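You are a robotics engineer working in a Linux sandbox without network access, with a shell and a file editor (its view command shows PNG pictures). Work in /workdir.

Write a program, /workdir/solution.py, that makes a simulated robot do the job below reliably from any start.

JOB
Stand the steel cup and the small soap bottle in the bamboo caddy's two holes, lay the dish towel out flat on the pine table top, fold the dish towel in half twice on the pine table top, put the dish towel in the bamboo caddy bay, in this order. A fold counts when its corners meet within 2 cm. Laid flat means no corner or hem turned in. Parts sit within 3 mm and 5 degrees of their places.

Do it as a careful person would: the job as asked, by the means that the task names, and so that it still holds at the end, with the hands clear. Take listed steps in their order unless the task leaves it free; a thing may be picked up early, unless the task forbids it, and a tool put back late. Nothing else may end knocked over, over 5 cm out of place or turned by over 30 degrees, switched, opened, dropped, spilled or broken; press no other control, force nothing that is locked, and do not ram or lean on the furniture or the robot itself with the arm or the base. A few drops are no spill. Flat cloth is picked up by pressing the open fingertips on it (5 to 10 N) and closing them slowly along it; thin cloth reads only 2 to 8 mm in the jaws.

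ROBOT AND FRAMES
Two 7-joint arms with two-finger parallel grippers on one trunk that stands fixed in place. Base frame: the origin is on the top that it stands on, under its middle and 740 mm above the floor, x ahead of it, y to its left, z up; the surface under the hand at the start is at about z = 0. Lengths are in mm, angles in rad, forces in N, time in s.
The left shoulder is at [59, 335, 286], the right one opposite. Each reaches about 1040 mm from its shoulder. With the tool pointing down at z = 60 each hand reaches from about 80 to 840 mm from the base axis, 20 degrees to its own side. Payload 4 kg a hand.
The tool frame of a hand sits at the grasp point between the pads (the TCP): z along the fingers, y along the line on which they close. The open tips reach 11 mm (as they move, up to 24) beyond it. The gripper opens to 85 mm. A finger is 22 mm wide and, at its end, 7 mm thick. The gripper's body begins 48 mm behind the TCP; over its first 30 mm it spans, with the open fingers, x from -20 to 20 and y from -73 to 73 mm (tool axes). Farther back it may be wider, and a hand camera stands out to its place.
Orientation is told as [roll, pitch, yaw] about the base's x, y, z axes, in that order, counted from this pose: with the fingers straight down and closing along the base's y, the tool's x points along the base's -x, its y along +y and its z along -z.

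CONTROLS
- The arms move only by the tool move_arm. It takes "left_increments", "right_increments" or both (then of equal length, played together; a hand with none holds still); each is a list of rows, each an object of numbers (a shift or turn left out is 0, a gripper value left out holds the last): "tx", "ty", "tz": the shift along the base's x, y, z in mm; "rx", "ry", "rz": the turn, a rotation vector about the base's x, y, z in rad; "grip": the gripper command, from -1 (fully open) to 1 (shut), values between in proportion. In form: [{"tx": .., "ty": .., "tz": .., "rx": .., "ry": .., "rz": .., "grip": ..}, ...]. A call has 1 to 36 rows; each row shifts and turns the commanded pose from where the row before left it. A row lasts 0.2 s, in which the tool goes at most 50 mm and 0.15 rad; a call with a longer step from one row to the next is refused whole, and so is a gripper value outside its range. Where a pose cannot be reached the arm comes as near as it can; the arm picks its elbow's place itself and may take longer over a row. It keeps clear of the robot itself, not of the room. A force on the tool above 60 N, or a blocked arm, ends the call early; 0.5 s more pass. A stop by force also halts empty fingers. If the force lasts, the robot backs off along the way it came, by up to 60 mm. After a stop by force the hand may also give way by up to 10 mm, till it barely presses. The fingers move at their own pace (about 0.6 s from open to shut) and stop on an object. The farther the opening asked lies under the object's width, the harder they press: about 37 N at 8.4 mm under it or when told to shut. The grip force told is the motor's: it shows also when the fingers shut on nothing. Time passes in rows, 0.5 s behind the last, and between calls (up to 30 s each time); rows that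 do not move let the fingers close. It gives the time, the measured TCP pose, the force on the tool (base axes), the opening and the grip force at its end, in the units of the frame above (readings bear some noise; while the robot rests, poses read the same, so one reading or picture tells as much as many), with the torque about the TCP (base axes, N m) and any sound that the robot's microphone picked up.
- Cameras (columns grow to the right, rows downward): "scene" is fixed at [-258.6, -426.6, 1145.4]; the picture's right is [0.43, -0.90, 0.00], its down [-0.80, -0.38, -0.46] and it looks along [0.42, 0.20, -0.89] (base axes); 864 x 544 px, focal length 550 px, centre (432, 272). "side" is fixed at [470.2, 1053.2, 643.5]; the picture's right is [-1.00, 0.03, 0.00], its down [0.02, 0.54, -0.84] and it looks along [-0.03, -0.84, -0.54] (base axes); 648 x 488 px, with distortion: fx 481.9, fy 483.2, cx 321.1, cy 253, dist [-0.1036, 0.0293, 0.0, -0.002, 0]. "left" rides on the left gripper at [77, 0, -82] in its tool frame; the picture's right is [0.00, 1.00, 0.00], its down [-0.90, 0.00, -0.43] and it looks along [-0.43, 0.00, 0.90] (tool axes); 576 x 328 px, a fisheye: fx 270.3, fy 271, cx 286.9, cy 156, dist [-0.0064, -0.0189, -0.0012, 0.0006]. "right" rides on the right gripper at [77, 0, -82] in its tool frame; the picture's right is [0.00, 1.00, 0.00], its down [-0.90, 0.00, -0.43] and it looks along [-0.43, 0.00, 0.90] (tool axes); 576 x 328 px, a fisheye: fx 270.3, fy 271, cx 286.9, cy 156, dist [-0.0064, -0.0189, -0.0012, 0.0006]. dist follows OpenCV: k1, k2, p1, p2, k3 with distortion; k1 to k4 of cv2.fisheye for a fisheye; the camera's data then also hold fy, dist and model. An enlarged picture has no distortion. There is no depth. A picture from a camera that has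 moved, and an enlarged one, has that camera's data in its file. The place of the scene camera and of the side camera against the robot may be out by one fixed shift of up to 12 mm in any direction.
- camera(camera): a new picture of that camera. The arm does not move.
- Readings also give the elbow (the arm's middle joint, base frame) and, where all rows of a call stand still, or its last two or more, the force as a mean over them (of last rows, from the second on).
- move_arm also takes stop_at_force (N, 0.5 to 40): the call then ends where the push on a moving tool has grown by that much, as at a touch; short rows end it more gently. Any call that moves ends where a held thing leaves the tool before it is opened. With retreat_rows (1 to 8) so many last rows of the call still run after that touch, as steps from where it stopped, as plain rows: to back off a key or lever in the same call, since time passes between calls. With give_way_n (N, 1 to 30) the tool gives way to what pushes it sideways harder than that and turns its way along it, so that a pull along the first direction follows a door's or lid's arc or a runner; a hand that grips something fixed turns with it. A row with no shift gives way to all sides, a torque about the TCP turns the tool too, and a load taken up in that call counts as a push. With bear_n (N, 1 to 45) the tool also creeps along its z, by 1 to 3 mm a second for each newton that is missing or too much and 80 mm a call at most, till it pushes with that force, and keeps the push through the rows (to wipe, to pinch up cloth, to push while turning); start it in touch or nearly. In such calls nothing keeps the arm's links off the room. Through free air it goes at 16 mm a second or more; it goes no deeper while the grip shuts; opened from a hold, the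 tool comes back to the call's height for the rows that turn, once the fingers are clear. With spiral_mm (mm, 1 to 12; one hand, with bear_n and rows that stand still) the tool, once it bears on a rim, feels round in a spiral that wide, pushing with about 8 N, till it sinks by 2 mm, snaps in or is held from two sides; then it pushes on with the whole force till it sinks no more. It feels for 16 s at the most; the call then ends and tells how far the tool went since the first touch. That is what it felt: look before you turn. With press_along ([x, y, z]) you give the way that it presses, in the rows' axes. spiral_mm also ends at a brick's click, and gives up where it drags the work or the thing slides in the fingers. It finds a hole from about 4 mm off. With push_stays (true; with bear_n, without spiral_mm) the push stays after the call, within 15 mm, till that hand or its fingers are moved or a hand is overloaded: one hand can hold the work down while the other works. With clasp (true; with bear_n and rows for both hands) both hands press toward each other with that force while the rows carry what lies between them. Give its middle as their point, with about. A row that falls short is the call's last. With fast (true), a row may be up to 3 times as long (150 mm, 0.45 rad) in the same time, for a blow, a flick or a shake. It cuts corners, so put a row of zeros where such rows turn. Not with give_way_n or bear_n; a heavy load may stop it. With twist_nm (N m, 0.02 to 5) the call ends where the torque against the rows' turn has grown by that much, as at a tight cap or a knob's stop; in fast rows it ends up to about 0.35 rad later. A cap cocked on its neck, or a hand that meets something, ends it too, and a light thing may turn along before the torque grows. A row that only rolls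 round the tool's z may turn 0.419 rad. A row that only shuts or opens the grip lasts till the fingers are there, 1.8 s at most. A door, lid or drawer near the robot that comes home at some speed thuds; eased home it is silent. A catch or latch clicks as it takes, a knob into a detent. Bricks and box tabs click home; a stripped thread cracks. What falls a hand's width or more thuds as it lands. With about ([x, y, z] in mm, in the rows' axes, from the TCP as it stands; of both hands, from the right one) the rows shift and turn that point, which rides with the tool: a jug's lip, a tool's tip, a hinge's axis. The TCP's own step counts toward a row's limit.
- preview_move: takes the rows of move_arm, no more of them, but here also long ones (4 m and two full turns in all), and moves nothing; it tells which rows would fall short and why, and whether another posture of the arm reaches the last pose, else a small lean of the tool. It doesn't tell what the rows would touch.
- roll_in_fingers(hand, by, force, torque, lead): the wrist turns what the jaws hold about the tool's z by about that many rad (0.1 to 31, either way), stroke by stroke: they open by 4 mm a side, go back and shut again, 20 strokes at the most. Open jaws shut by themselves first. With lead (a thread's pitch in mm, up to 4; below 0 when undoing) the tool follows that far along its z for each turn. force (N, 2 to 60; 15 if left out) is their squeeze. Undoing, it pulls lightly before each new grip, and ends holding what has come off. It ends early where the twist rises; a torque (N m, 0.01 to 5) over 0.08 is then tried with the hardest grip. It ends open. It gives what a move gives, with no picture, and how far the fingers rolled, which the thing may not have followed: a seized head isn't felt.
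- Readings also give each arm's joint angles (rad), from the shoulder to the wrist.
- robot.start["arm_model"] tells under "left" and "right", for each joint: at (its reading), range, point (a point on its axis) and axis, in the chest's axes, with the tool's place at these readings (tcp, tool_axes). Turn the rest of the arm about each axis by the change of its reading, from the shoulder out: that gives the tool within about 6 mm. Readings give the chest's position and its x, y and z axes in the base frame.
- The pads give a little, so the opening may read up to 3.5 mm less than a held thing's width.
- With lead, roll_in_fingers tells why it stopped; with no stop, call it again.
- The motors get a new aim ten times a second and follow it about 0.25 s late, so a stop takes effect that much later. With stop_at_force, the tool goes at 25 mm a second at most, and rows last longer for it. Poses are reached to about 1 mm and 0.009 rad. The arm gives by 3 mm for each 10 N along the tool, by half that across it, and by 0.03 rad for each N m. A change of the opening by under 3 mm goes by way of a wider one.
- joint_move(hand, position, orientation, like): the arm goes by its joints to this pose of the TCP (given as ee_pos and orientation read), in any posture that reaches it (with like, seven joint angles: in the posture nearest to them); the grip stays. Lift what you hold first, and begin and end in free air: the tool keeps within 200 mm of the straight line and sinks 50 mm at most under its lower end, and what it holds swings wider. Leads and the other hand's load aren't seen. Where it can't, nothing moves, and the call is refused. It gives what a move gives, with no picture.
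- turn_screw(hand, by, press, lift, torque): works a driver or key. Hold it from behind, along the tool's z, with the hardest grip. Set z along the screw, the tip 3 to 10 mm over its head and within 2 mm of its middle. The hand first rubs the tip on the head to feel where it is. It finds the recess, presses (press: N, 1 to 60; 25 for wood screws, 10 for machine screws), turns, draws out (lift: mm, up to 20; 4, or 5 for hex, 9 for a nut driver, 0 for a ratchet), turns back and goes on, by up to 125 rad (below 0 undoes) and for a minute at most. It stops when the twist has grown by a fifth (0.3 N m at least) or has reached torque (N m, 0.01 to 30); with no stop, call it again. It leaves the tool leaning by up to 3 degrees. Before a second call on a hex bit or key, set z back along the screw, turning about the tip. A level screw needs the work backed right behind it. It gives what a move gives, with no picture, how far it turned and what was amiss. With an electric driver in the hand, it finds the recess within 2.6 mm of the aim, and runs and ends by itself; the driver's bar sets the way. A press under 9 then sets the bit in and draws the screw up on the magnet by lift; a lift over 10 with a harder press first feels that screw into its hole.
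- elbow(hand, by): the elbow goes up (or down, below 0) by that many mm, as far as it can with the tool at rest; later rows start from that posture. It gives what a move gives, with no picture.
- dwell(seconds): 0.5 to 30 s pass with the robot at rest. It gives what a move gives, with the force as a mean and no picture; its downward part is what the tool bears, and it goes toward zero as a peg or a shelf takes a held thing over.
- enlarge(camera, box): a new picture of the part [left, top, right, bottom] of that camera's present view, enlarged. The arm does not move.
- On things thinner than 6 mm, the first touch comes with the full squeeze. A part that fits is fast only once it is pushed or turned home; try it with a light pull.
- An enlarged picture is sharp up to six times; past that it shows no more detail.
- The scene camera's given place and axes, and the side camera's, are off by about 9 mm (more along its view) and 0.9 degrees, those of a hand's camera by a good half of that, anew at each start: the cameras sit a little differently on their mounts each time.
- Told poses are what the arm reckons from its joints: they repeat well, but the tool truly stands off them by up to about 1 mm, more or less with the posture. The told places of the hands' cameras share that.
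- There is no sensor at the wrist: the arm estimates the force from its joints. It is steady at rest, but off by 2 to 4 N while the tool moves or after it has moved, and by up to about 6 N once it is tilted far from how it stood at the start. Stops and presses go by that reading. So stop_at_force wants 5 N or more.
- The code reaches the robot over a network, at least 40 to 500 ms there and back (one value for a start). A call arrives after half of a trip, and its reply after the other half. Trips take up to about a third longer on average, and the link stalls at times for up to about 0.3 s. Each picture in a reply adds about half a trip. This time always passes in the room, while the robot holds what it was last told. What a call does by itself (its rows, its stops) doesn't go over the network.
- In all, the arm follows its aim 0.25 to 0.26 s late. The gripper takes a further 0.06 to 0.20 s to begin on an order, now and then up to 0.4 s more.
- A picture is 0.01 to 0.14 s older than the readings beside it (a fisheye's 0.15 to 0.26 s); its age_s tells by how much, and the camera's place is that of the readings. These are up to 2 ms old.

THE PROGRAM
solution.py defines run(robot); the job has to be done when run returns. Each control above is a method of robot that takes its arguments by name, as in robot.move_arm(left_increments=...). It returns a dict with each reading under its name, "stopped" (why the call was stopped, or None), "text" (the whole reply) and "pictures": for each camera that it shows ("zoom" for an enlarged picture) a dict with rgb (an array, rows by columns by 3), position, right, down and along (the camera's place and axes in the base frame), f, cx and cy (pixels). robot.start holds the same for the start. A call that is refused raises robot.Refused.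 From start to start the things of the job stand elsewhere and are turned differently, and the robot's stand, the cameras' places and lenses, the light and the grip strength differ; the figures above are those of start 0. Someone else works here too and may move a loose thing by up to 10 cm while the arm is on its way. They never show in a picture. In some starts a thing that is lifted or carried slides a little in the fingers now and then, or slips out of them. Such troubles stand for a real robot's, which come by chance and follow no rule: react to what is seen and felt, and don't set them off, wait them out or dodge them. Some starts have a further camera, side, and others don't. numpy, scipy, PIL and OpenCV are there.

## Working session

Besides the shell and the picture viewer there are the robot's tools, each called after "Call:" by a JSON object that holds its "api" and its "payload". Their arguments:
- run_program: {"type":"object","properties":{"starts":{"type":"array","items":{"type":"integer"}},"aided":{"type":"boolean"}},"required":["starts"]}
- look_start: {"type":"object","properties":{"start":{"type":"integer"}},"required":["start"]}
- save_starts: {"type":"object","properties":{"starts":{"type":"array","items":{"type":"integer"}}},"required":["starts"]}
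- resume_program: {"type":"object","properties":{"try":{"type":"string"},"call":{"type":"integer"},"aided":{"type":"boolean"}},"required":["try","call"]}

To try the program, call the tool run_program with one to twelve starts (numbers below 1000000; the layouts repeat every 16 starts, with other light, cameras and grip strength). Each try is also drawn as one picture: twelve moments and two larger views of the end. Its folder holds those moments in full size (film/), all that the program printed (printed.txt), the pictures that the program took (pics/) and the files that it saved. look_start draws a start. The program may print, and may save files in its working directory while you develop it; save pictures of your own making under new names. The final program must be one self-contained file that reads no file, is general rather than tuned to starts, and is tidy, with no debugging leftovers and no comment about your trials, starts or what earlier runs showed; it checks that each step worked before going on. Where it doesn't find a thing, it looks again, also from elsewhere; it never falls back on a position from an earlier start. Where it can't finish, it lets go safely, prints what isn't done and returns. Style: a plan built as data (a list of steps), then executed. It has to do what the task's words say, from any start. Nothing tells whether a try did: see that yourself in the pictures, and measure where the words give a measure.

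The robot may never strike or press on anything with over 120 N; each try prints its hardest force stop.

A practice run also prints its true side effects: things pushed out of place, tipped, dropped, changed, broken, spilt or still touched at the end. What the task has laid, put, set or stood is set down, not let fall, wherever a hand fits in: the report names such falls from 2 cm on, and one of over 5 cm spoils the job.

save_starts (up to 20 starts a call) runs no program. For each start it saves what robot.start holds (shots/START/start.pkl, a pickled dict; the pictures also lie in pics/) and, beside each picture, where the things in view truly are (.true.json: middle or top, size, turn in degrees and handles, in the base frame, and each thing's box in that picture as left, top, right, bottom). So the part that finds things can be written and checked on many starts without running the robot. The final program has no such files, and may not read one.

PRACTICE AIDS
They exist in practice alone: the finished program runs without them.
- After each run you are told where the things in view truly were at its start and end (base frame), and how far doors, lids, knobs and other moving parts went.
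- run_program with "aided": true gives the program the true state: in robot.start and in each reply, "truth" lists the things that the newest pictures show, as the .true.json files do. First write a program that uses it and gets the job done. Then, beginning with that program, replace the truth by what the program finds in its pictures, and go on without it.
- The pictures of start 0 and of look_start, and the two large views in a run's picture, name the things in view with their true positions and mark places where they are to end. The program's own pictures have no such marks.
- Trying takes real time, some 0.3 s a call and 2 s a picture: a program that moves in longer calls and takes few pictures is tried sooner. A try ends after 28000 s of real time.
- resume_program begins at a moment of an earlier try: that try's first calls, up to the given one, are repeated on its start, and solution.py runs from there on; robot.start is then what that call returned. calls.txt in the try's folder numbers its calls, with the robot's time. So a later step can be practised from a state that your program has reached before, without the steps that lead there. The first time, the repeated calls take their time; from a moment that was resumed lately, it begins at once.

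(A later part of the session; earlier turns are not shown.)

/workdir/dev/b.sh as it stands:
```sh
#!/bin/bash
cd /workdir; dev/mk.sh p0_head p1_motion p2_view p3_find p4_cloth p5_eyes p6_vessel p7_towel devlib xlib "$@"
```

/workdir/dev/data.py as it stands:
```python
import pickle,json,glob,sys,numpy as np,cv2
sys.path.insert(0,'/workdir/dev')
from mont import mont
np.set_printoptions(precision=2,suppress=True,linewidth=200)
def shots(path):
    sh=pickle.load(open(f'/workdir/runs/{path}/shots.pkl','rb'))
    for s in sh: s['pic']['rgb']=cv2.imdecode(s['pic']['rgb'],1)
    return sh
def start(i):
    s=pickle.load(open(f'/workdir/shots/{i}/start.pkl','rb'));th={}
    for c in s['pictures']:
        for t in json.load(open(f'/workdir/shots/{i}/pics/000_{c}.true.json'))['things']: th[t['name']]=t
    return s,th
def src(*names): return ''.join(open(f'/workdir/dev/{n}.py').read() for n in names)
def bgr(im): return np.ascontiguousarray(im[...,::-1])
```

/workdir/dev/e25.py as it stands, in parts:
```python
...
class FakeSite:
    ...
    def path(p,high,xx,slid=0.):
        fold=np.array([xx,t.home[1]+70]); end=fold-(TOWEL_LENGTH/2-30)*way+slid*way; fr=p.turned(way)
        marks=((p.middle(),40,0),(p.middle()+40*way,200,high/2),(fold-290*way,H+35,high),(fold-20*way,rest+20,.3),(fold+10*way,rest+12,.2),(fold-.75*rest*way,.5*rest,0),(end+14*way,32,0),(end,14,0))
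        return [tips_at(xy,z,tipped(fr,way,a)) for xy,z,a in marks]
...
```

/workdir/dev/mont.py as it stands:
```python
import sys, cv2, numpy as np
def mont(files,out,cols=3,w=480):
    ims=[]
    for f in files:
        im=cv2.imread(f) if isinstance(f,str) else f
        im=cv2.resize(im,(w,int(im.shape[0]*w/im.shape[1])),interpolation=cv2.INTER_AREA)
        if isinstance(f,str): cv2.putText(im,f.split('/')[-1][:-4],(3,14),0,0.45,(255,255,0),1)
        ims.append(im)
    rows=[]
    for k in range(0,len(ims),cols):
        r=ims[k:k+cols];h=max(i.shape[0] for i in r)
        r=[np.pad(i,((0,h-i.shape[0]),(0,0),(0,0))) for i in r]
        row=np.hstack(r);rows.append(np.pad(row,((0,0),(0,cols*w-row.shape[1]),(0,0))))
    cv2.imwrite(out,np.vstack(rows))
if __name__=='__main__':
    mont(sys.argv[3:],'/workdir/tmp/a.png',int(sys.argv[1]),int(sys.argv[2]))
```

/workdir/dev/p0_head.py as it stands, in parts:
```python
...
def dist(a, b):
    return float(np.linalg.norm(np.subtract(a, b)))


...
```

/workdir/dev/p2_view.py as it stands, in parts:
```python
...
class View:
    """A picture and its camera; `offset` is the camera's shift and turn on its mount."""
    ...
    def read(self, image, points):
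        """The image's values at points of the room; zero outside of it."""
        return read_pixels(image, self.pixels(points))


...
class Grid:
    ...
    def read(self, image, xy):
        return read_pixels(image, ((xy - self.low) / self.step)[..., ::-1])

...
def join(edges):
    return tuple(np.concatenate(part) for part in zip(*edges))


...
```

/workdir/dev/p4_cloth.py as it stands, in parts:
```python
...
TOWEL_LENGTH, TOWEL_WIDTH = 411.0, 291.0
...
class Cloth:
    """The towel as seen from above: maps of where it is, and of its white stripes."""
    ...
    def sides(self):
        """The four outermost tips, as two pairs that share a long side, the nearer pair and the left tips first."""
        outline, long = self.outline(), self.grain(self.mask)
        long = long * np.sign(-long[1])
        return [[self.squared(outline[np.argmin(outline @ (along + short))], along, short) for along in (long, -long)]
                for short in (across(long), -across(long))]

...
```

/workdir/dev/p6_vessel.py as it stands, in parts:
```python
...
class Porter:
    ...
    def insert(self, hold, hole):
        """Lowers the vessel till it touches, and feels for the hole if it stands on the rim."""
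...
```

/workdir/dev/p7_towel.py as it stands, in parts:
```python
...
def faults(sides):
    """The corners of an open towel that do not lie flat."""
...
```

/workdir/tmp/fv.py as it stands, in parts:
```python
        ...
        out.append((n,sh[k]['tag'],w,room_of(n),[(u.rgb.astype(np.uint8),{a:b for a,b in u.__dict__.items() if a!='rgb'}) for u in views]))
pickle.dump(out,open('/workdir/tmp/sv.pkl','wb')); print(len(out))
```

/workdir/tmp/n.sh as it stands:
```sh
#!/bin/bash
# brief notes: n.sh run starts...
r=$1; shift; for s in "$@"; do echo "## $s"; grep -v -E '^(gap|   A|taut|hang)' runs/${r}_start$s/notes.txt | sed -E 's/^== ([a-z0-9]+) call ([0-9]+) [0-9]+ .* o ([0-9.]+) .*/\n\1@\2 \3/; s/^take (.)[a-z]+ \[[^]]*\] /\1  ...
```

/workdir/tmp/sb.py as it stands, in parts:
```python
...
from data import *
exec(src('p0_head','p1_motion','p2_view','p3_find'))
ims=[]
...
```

```bash
cd /workdir; cat > tmp/sv.py <<'EOF'
import sys; sys.path.insert(0,'/workdir/dev')
from data import *
exec(src('p0_head','p1_motion','p2_view','p3_find','p4_cloth','p5_eyes','p6_vessel','p7_towel'))
def load(f='/workdir/tmp/sv.pkl'):
    for n,tag,w,room,vs in pickle.load(open(f,'rb')):
        views=[]
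        for rgb,d in vs:
            v=View.__new__(View); v.__dict__.update(d); v.rgb=rgb.astype(np.float32); views.append(v)
        yield n.replace('_start','.'),tag,w,room,views
EOF
cat > tmp/fv2.py <<'EOF'
exec(open('/workdir/tmp/sv.py').read())
for n,tag,w,room,views in load():
    if w['lies_open']<.93: continue
    cl=Cloth(views,room); S=cl.sides(); bad=faults(S); c=np.array(w['own_corners']); D=lambda i,j:dist(c[i,:2],c[j,:2]); o=[]
    for s in S:
        for k in s:
            i=np.argmin(np.linalg.norm(c[:,:2]-k.p,axis=1)); o.append(f"{'*' if any(k is b for b in bad) else ' '}c{i} b{k.blunt:2.0f} s{k.score:.2f} d{dist(c[i,:2],k.p):2.0f} z{c[i,2]:2.0f}")
    print(n.ljust(10),f"{w['lies_open']:.2f} A{cl.area/TOWEL_LENGTH/TOWEL_WIDTH:.3f} T{min(D(0,3),D(1,2)):.0f},{min(D(0,1),D(2,3)):.0f} V{min(dist(s[0].p,s[1].p) for s in S):.0f},{min(dist(a.p,b.p) for a,b in zip(*S)):.0f} top{w['top_z']:2.0f}",'|'.join(o))
EOF
cd tmp; python3 fv2.py | sort -k3,3r -k4,4r | awk 'NR%1==0' | cut -c1-150
```

```text
028.122 19 1.00 A1.032 T414,289 V410,296 top12  c0 b-1 s0.86 d 8 z 6| c3 b-4 s0.88 d 4 z12|*c1 b10 s0.76 d11 z 1| c2 b-0 s0.86 d 4 z 8
028.124 14 1.00 A1.030 T400,284 V414,295 top23 *c1 b17 s0.86 d23 z23| c2 b 0 s0.86 d 7 z 5| c0 b-2 s0.89 d 7 z 3| c3 b-2 s0.86 d 8 z17
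028.118 12 1.00 A1.024 T406,279 V415,292 top18  c1 b 4 s0.87 d 7 z17| c2 b 4 s0.88 d 4 z 6| c0 b 3 s0.88 d 5 z 7| c3 b 5 s0.83 d21 z18
028.117 10 1.00 A1.023 T408,285 V411,294 top18  c1 b 5 s0.88 d 9 z18| c2 b 1 s0.87 d 2 z 1| c0 b-1 s0.87 d 1 z 6| c3 b 4 s0.87 d 4 z 1
029.132 21 1.00 A1.023 T411,287 V410,296 top13  c1 b 1 s0.86 d 5 z13| c2 b 2 s0.84 d 4 z12| c0 b 1 s0.71 d 6 z 7| c3 b-1 s0.79 d 7 z12
029.130 16 1.00 A1.020 T410,286 V410,296 top20  c1 b 4 s0.89 d 7 z16| c2 b-1 s0.88 d 5 z 3| c0 b-3 s0.83 d 6 z 6| c3 b-1 s0.88 d10 z20
029.133 10 1.00 A1.020 T410,290 V407,297 top12  c1 b 2 s0.89 d 5 z12| c2 b 3 s0.89 d 5 z 8| c0 b-2 s0.80 d 4 z 7|*c3 b 8 s0.81 d 5 z 1
029.133 12 1.00 A1.020 T410,290 V408,298 top11  c1 b 2 s0.88 d 4 z11| c2 b 4 s0.87 d 5 z 8| c0 b-1 s0.82 d 4 z 7|*c3 b 9 s0.81 d 5 z 1
028.124 12 1.00 A1.019 T396,280 V413,292 top24 *c1 b19 s0.84 d24 z24| c2 b-0 s0.83 d 4 z 5| c0 b-1 s0.82 d 7 z 3| c3 b-1 s0.83 d11 z17
028.122 13 1.00 A1.018 T402,284 V407,294 top18 *c1 b15 s0.87 d14 z18| c2 b 4 s0.84 d 0 z 1| c0 b-1 s0.87 d 4 z 1| c3 b 2 s0.86 d 7 z 1
029.129 20 1.00 A1.012 T411,289 V403,286 top13  c1 b 3 s0.85 d 5 z 9| c2 b 0 s0.85 d 3 z 8| c0 b-2 s0.83 d 9 z 1| c3 b-3 s0.85 d 6 z13
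028.112 19 1.00 A1.007 T406,287 V411,293 top17 *c1 b 7 s0.87 d13 z16| c2 b-2 s0.87 d 2 z 4| c0 b-1 s0.88 d 8 z 7| c3 b-4 s0.73 d 3 z17
029.138 16 1.00 A1.006 T388,275 V411,289 top11  c0 b 0 s0.88 d 3 z11| c3 b-2 s0.88 d 2 z11|*c1 b22 s0.85 d30 z 1| c2 b-5 s0.84 d 4 z10
029.138 22 1.00 A1.006 T394,263 V412,278 top20 *c1 b 5 s0.34 d25 z20| c2 b 2 s0.86 d 1 z10| c0 b 5 s0.89 d 3 z 1| c3 b 3 s0.86 d 5 z 1
029.134 11 1.00 A1.005 T400,284 V406,293 top24 *c1 b 9 s0.88 d19 z24| c2 b 1 s0.86 d 2 z 4| c0 b 0 s0.87 d 3 z 5| c3 b-4 s0.85 d 7 z10
029.134 13 1.00 A1.003 T403,287 V407,291 top22  c1 b 6 s0.88 d14 z22| c2 b 1 s0.87 d 2 z 4| c0 b-0 s0.87 d 4 z 5| c3 b-4 s0.84 d 7 z10
029.129 23 1.00 A1.002 T409,288 V404,279 top16  c1 b 3 s0.61 d 8 z12| c2 b 1 s0.86 d 4 z 3| c0 b-2 s0.87 d 9 z 1| c3 b-2 s0.82 d 6 z13
028.112 16 1.00 A1.001 T396,270 V407,284 top10  c0 b 0 s0.83 d 4 z 1| c3 b-0 s0.82 d 6 z 1|*c1 b16 s0.86 d29 z 1| c2 b-3 s0.86 d12 z 4
028.122 17 0.99 A1.035 T410,290 V406,295 top13  c0 b 0 s0.87 d 7 z 7| c3 b-4 s0.84 d 5 z13|*c1 b 8 s0.80 d 8 z 1| c2 b-5 s0.85 d 9 z 7
028.122 22 0.99 A1.024 T402,284 V412,293 top19 *c1 b10 s0.87 d13 z19| c2 b 3 s0.87 d 2 z 7| c0 b-1 s0.79 d 5 z 1| c3 b-1 s0.84 d 1 z 1
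028.122 16 0.99 A1.023 T404,289 V398,295 top13  c0 b 0 s0.85 d 7 z 8| c3 b-3 s0.85 d 4 z13|*c1 b11 s0.83 d 8 z 1| c2 b-4 s0.85 d10 z 7
029.143 10 0.99 A1.020 T408,291 V409,289 top11  c1 b 3 s0.86 d 5 z11| c2 b 0 s0.87 d 3 z11| c0 b-3 s0.81 d 3 z 1| c3 b-0 s0.80 d 2 z 6
028.124 10 0.99 A1.019 T394,283 V412,295 top24 *c1 b15 s0.88 d20 z24| c2 b 0 s0.86 d 3 z 5| c0 b-1 s0.88 d 5 z 2| c3 b 0 s0.78 d13 z17
029.143 13 0.99 A1.019 T409,289 V409,287 top11  c1 b 0 s0.83 d 6 z 9| c2 b 4 s0.90 d 4 z11| c0 b-2 s0.85 d 3 z 1| c3 b-0 s0.78 d 5 z 6
028.114 21 0.99 A1.017 T394,277 V407,294 top14  c1 b 2 s0.87 d 7 z14| c2 b 2 s0.88 d 2 z 1| c0 b-3 s0.72 d11 z 9| c3 b 4 s0.85 d27 z10
029.133 15 0.99 A1.016 T408,291 V410,298 top 8  c1 b 4 s0.85 d 4 z 7| c2 b 2 s0.84 d 2 z 5| c0 b-2 s0.86 d 4 z 5|*c3 b10 s0.72 d 6 z 1
028.115 11 0.99 A1.014 T406,288 V412,295 top18  c1 b 5 s0.86 d10 z18| c2 b 3 s0.88 d 3 z 2| c0 b-0 s0.87 d 2 z 4| c3 b 1 s0.81 d 7 z14
028.122 11 0.99 A1.014 T401,283 V406,294 top18 *c1 b15 s0.86 d13 z18| c2 b 4 s0.85 d 0 z 1| c0 b-1 s0.88 d 4 z 1| c3 b 1 s0.86 d 7 z 1
028.113 15 0.99 A1.009 T407,292 V403,292 top11  c1 b 4 s0.89 d 7 z11| c2 b-2 s0.87 d 4 z 9| c0 b-1 s0.86 d 1 z 3| c3 b-6 s0.85 d 9 z10
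028.120 10 0.99 A1.003 T413,288 V403,283 top11  c0 b 2 s0.85 d 1 z 1| c3 b 2 s0.78 d 3 z 1| c1 b 2 s0.85 d 3 z 1| c2 b-5 s0.80 d 8 z 7
029.138 19 0.99 A1.001 T388,274 V407,281 top15  c0 b 1 s0.88 d 3 z 9|*c3 b 9 s0.64 d10 z 2|*c1 b21 s0.85 d28 z 1| c2 b-7 s0.83 d 6 z10
029.134 16 0.99 A0.999 T398,289 V406,285 top19  c1 b 6 s0.65 d17 z19| c2 b 2 s0.84 d 2 z 1| c0 b-0 s0.88 d 3 z 6| c3 b-4 s0.85 d 8 z10
029.129 10 0.99 A0.995 T402,290 V399,278 top15 *c0 b-5 s0.79 d 5 z13| c3 b-1 s0.87 d 2 z 1|*c1 b 5 s0.86 d 8 z 1| c2 b-2 s0.84 d 8 z 4
028.112 14 0.99 A0.990 T395,272 V408,279 top13  c0 b 0 s0.78 d 4 z 2| c3 b-0 s0.69 d 3 z 1|*c1 b19 s0.86 d21 z 1| c2 b-2 s0.87 d 8 z 4
028.119 16 0.98 A1.007 T388,268 V391,297 top21 *c1 b 3 s0.87 d 8 z17|*c2 b10 s0.78 d 6 z 1| c0 b-0 s0.75 d 8 z 5|*c3 b15 s0.75 d38 z20
029.142 16 0.98 A1.005 T395,283 V405,290 top16 *c1 b 9 s0.83 d17 z16| c2 b 2 s0.66 d 6 z 1| c0 b 3 s0.85 d 8 z 8| c3 b-4 s0.86 d 8 z 9
028.119 14 0.98 A1.003 T396,261 V405,285 top19  c1 b 2 s0.87 d11 z17| c2 b 1 s0.76 d 7 z 1| c0 b 0 s0.76 d 6 z 4|*c3 b16 s0.87 d33 z19
029.132 17 0.98 A1.001 T410,269 V412,260 top19 *c0 b-3 s0.38 d11 z 1| c3 b 4 s0.74 d 4 z 1| c1 b 4 s0.86 d 2 z 1| c2 b-1 s0.87 d 2 z 2
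029.142 12 0.98 A1.001 T395,287 V399,290 top10  c1 b 3 s0.82 d 9 z10| c2 b-1 s0.79 d 6 z 3| c0 b 4 s0.86 d 8 z 7| c3 b-4 s0.86 d 9 z 9
029.132 13 0.98 A1.000 T408,258 V408,261 top18 *c0 b-8 s0.34 d 2 z 1| c3 b 3 s0.83 d 2 z 1| c1 b 4 s0.85 d 3 z 1| c2 b 1 s0.82 d 4 z 2
029.130 13 0.97 A0.991 T391,272 V407,274 top19  c0 b 2 s0.82 d 4 z 1|*c3 b 4 s0.70 d 4 z 1|*c1 b13 s0.86 d24 z 1| c2 b-3 s0.87 d 2 z 4
028.119 11 0.97 A0.986 T381,260 V382,289 top29  c0 b-0 s0.78 d 5 z 1|*c3 b24 s0.62 d40 z 1|*c1 b 5 s0.80 d 8 z 1|*c2 b 9 s0.56 d10 z 1
029.142 24 0.96 A0.984 T347,215 V390,238 top23 *c0 b 1 s0.84 d 7 z10|*c3 b 0 s0.00 d49 z16|*c1 b13 s0.85 d15 z 1| c2 b 5 s0.78 d12 z23
028.112 11 0.96 A0.975 T362,271 V395,279 top34  c0 b-1 s0.72 d 4 z 1| c3 b-2 s0.60 d 2 z 1|*c1 b18 s0.84 d19 z 1|*c2 b 2 s0.81 d17 z34
029.129 13 0.96 A0.962 T408,256 V411,248 top19 *c0 b 8 s0.40 d 7 z 1|*c3 b-7 s0.41 d10 z 2| c1 b 2 s0.82 d11 z 1| c2 b-2 s0.84 d10 z 4
028.113 11 0.94 A0.942 T348,247 V371,256 top32 *c0 b 1 s0.85 d 1 z 1|*c3 b 0 s0.00 d32 z 2| c1 b 3 s0.82 d 1 z 1| c2 b-2 s0.85 d 5 z 3
028.124 18 0.93 A0.934 T406,255 V405,269 top10  c0 b 2 s0.86 d 4 z 1| c3 b-1 s0.85 d 6 z 1|*c1 b 2 s0.00 d16 z 1|*c2 b 3 s0.00 d18 z 1
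029.136 9  1.00 A1.030 T407,288 V414,297 top20  c1 b 5 s0.88 d 9 z20| c2 b 2 s0.88 d 4 z 7| c0 b-1 s0.82 d 3 z 5| c3 b-3 s0.65 d12 z18
028.115 8  1.00 A1.009 T397,278 V407,287 top 8  c0 b 4 s0.85 d 6 z 2| c3 b 4 s0.85 d 2 z 1|*c1 b12 s0.85 d24 z 1| c2 b-5 s0.85 d 6 z 7
029.143 8  0.99 A1.018 T408,291 V409,290 top12  c1 b 3 s0.89 d 4 z11| c2 b-1 s0.84 d 4 z12| c0 b-1 s0.84 d 2 z 1| c3 b 1 s0.81 d 3 z 6
028.116 6  0.99 A1.017 T411,285 V409,286 top11  c0 b-1 s0.74 d 5 z 1| c3 b 2 s0.78 d 3 z 1| c1 b 5 s0.89 d 6 z 1| c2 b-1 s0.86 d 3 z 2
028.122 9  0.99 A1.012 T394,284 V406,294 top18 *c1 b10 s0.85 d14 z18| c2 b 5 s0.87 d 1 z 1| c0 b-1 s0.87 d 5 z 1| c3 b 2 s0.88 d 7 z 1
028.119 9  0.99 A1.006 T403,283 V414,284 top18  c0 b-2 s0.82 d 4 z 1|*c3 b16 s0.74 d10 z 1|*c1 b 8 s0.81 d12 z 1| c2 b-4 s0.85 d 7 z 5
029.132 9  0.99 A1.000 T405,266 V411,263 top18 *c0 b-4 s0.53 d 6 z 1| c3 b 4 s0.77 d 5 z 1| c1 b 5 s0.82 d 3 z 1| c2 b 1 s0.80 d 5 z 2
029.132 6  0.98 A0.997 T406,266 V412,259 top18 *c0 b-2 s0.37 d 9 z 1| c3 b 2 s0.72 d 5 z 1| c1 b 6 s0.85 d 2 z 1| c2 b 1 s0.85 d 4 z 2
028.120 8  0.98 A0.995 T410,280 V406,278 top15 *c0 b-0 s0.69 d 4 z 3| c3 b 1 s0.59 d 5 z 1|*c1 b 4 s0.78 d 1 z 1| c2 b-2 s0.83 d 5 z 7
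029.128 7  0.98 A0.991 T409,280 V408,265 top18  c0 b-1 s0.66 d 5 z 1|*c3 b-0 s0.63 d17 z 1| c1 b 7 s0.86 d 4 z 1| c2 b-2 s0.89 d 4 z 4
029.134 8  0.98 A0.977 T379,260 V390,253 top20  c0 b-1 s0.77 d 3 z 1|*c3 b-9 s0.22 d12 z 3|*c1 b11 s0.68 d35 z 1|*c2 b-1 s0.84 d 8 z 4
029.131 9  0.97 A1.006 T411,281 V412,277 top13 *c0 b-0 s0.70 d 5 z 1| c3 b 1 s0.79 d 4 z 1|*c1 b 3 s0.84 d 2 z 1| c2 b-2 s0.87 d 2 z 6
029.142 8  0.97 A1.000 T394,255 V409,271 top19 *c0 b-1 s0.61 d11 z 2| c3 b-0 s0.82 d 6 z 1|*c1 b15 s0.86 d30 z 1| c2 b-2 s0.87 d 4 z 5
028.115 6  0.97 A0.990 T393,274 V401,285 top13  c0 b-0 s0.77 d 0 z 2| c3 b 4 s0.74 d 4 z 1|*c1 b12 s0.86 d22 z 1| c2 b-3 s0.85 d 6 z 6
028.112 8  0.96 A0.983 T362,271 V394,277 top34  c0 b-0 s0.79 d 4 z 1|*c3 b-1 s0.54 d 6 z 1|*c1 b17 s0.85 d28 z 1|*c2 b-10 s0.81 d10 z34
028.118 9  0.96 A0.977 T403,258 V411,255 top20 *c0 b-6 s0.24 d 8 z 1|*c3 b-3 s0.50 d 3 z 2| c1 b 7 s0.74 d 5 z 1| c2 b-3 s0.74 d 4 z 2
028.118 7  0.96 A0.974 T401,260 V399,262 top20 *c0 b-4 s0.56 d 8 z 1|*c3 b-2 s0.43 d 5 z 2|*c1 b 9 s0.88 d 5 z 1| c2 b-2 s0.87 d 1 z 2
028.112 6  0.96 A0.957 T396,257 V409,249 top18  c0 b 0 s0.81 d 3 z 1|*c3 b-1 s0.44 d 3 z 1|*c1 b18 s0.86 d20 z 1| c2 b-2 s0.86 d 8 z 3
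029.136 6  0.93 A0.941 T394,269 V411,279 top20  c0 b 3 s0.72 d 5 z 1|*c3 b 3 s0.68 d 6 z 1|*c1 b21 s0.60 d33 z 1| c2 b-2 s0.86 d 3 z 5
```

```bash
cd /workdir; cp dev/p7_towel.py dev/p7_v4.py; cp dev/p1_motion.py dev/p1_v1.py; grep -h '^take' runs/02[89]_start*/notes.txt | awk '{print ($NF=="None")?"None":"ok"}' | sort | uniq -c; grep -h -E 'TROUBLE|END' runs/02[6-9]_start*/notes.txt | cut -c1-70 | sed -E 's/[0-9]+/N/g' | sort | uniq -c | sort -rn; grep -h '^gap' runs/02[89]_start*/notes.txt | tr -d '[],' | tr ' ' '\n' | grep -v gap | sort -n | awk '{c[int($1)]++} END{for(k in c) print k,c[k]}' | sort -n | tr '\n' ';'; for s in 128 132 139 142; do tmp/n.sh 029 $s | cut -c1-150 | head -14; done
```

```text
      5 None
    245 ok
      7 TROUBLE the towel is not in the fingers
      4 TROUBLE the fingertips met no table
      3 END the towel's end is out of reach
      2 TROUBLE the towel has moved
      2 TROUBLE the corner is out of reach
      2 TROUBLE stopped in row N (right hand): the held thing left the tool; t
      2 END the towel has moved
      2 END not flat
      2 END late
      1 TROUBLE the right arm finds no clear way
      1 TROUBLE the arms have no room to go on
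      1 TROUBLE stopped in row N (left hand): the arm was blocked (upper arm 
      1 END the right arm would touch something near [ N. -N.   N.]
      1 END the left hand would fall short
      1 END stopped in row N (left hand): the arm was blocked (upper arm on so
0 9;1 16;2 160;3 28;4 8;5 5;6 4;7 3;8 5;9 1;11 3;## 128
{'f1': 'S', 'f2': 'S', 'inset1': 20, 'inset2': 73, 'bite2': (42, 50, 3, 1)}
s1@5 0.24; pull right [478. -31.]; r 1.3 0.25 [2. 3.]
s2@24 0.69; lay []; l -1.1 -0.25 [0. 3.]; r -0.8 0 [-3. 8.]
s3@47 0.98; l 1.5 0 [3. 3.]; r -1.6 0 [3. 2.]; mid1l 171 557 232 5|417 227 75|416 -184 76|554 -175 16 o 0.61 top 92 s 157 411 151 407; mid1r 171 557 2
fold1@76 0.51; box [429. 151.] PAIRS 20 17 ALL 416; r 0.0 0 [-2. 3.]; mid2 212 446 -175 1|467 -137 6|491 -58 94|488 -58 85 o 0.27 top 100 s 44 121 9 1
fold2@95 0.26; box [220. 163.] PAIRS 49 4 ALL 73; heights [(np.float64(-0.4), np.float64(6.1)), (np.float64(-0.4), np.float64(8.8)), (np.float64(3.3),
stow3@128 0.28; box [229. 169.] PAIRS 34 4 ALL 66; carry Bite(depth=48, gap=56, step=5, follow=1) 60 0.3; r -0.1 0 [3. 0.]; grip4 295 483 -122 37|465 
stow4@145 0.26; box [225. 165.] PAIRS 92 42 ALL 199; carry Bite(depth=40, gap=48, step=7, follow=1) 40 0.0; r -0.3 0 [-3. 0.]; grip5 332 497 -108 3|45
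stow5@163 0.24; box [233. 169.] PAIRS 73 42 ALL 153; 
## 132
{'f1': 'C', 'f2': 'C', 'inset1': 40, 'inset2': 90, 'bite2': (42, 50, 3, 1)}
s1@8 0.24; pull right [449. 93.]; r 1.6 0.5 [-1. 2.]
s2@21 0.75; lay []; l -1.0 -0.5 [-2. 1.]; r 2.4 -0.25 [-1. 3.]
s3@48 0.98; lay []; l -1.6 0 [-3. 2.]; TROUBLE the right arm finds no clear way
s4@60 0.99; lay []; l -1.6 0 [0. 3.]; r -1.6 0 [0. 1.]
s5@88 0.98; lay []; l -1.6 0 [-1. 2.]; r -1.6 0 [-1. 3.]
s6@111 0.98; lay ['left', 'right']; l -1.5 0 [0. 0.]; r -1.2 0.3 [-1. 0.]
s7@138 1.0; l 1.6 0 [-1. 0.]; r -1.5 0.25 [-3. 5.]; mid1l 384 414 332 79|342 336 13|331 -79 9|430 -59 71 o 0.52 top 87 s 98 415 119 391; mid1r 384 414
fold1@167 0.52; box [424. 149.] PAIRS 5 7 ALL 418; l -0.1 0 [0. 0.]; mid2 429 322 16 74|330 4 65|308 -77 1|311 -72 6 o 0.27 top 88 s 17 106 8 112; sli
fold2@185 0.26; box [210. 151.] PAIRS 36 6 ALL 43; carry Bite(depth=40, gap=48, step=5, follow=1) 40 0.0; r -0.1 0 [1. 1.]; grip3 462 331 -47 59|315 -
stow3@206 0.24; box [206. 153.] PAIRS 24 172 ALL 172; carry Bite(depth=40, gap=48, step=5, follow=0.6) 40 0.0; r 0.1 0 [1. 6.]; grip4 495 387 2 54|368
stow4@223 0.24; box [212. 151.] PAIRS 21 176 ALL 176; carry Bite(depth=40, gap=48, step=5, follow=0.6) 40 0.0; r 0.1 0.25 [2. 2.]; grip5 533 376 11 35
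## 139
{'f1': 'S', 'f2': 'C', 'inset1': 20, 'inset2': 73, 'bite2': (40, 48, 2, 0.3)}
s1@6 0.29; pull right [ 469. -162.]; r -1.6 0 [-3. -3.]
s2@22 0.69; lay []; l -0.9 0 [-2. -3.]; r 2.5 -0.25 [-3. 0.]; TROUBLE stopped in row 22 (left hand): the arm was blocked (upper arm on something outsi
## 142
{'f1': 'C', 'f2': 'S', 'inset1': 20, 'inset2': 73, 'bite2': (42, 50, 3, 1)}
s1@7 0.2; pull right [466. 37.]; r 1.3 0.5 [-3. 0.]
s2@20 0.58; lay []; l -1.6 0 [-2. -3.]; r -1.8 0 [ 0. -5.]
s3@46 0.97; lay ['left', 'right']; l -1.6 -0.5 [-3. -5.]; r -1.6 0 [ 0. -3.]
s4@72 0.98; lay []; l -1.5 0 [-1. -2.]; r -1.5 0 [ 0. -6.]
s5@96 0.98; lay []; l -1.6 0 [-2. -2.]; r -1.6 0 [ 0. -2.]
s6@120 0.92; lay ['left', 'right']; l -1.3 -0.3 [-3. -2.]; r -1.6 0 [-3. -2.]
s7@145 0.96; lay []; l -1.9 0 [-3. -6.]; r 1.2 0 [ 0. -9.]
s8@171 0.88; lay []; l -1.7 0 [-1. -3.]; r -1.7 0 [-1. -3.]
s9@195 0.78; END not flat; 
```

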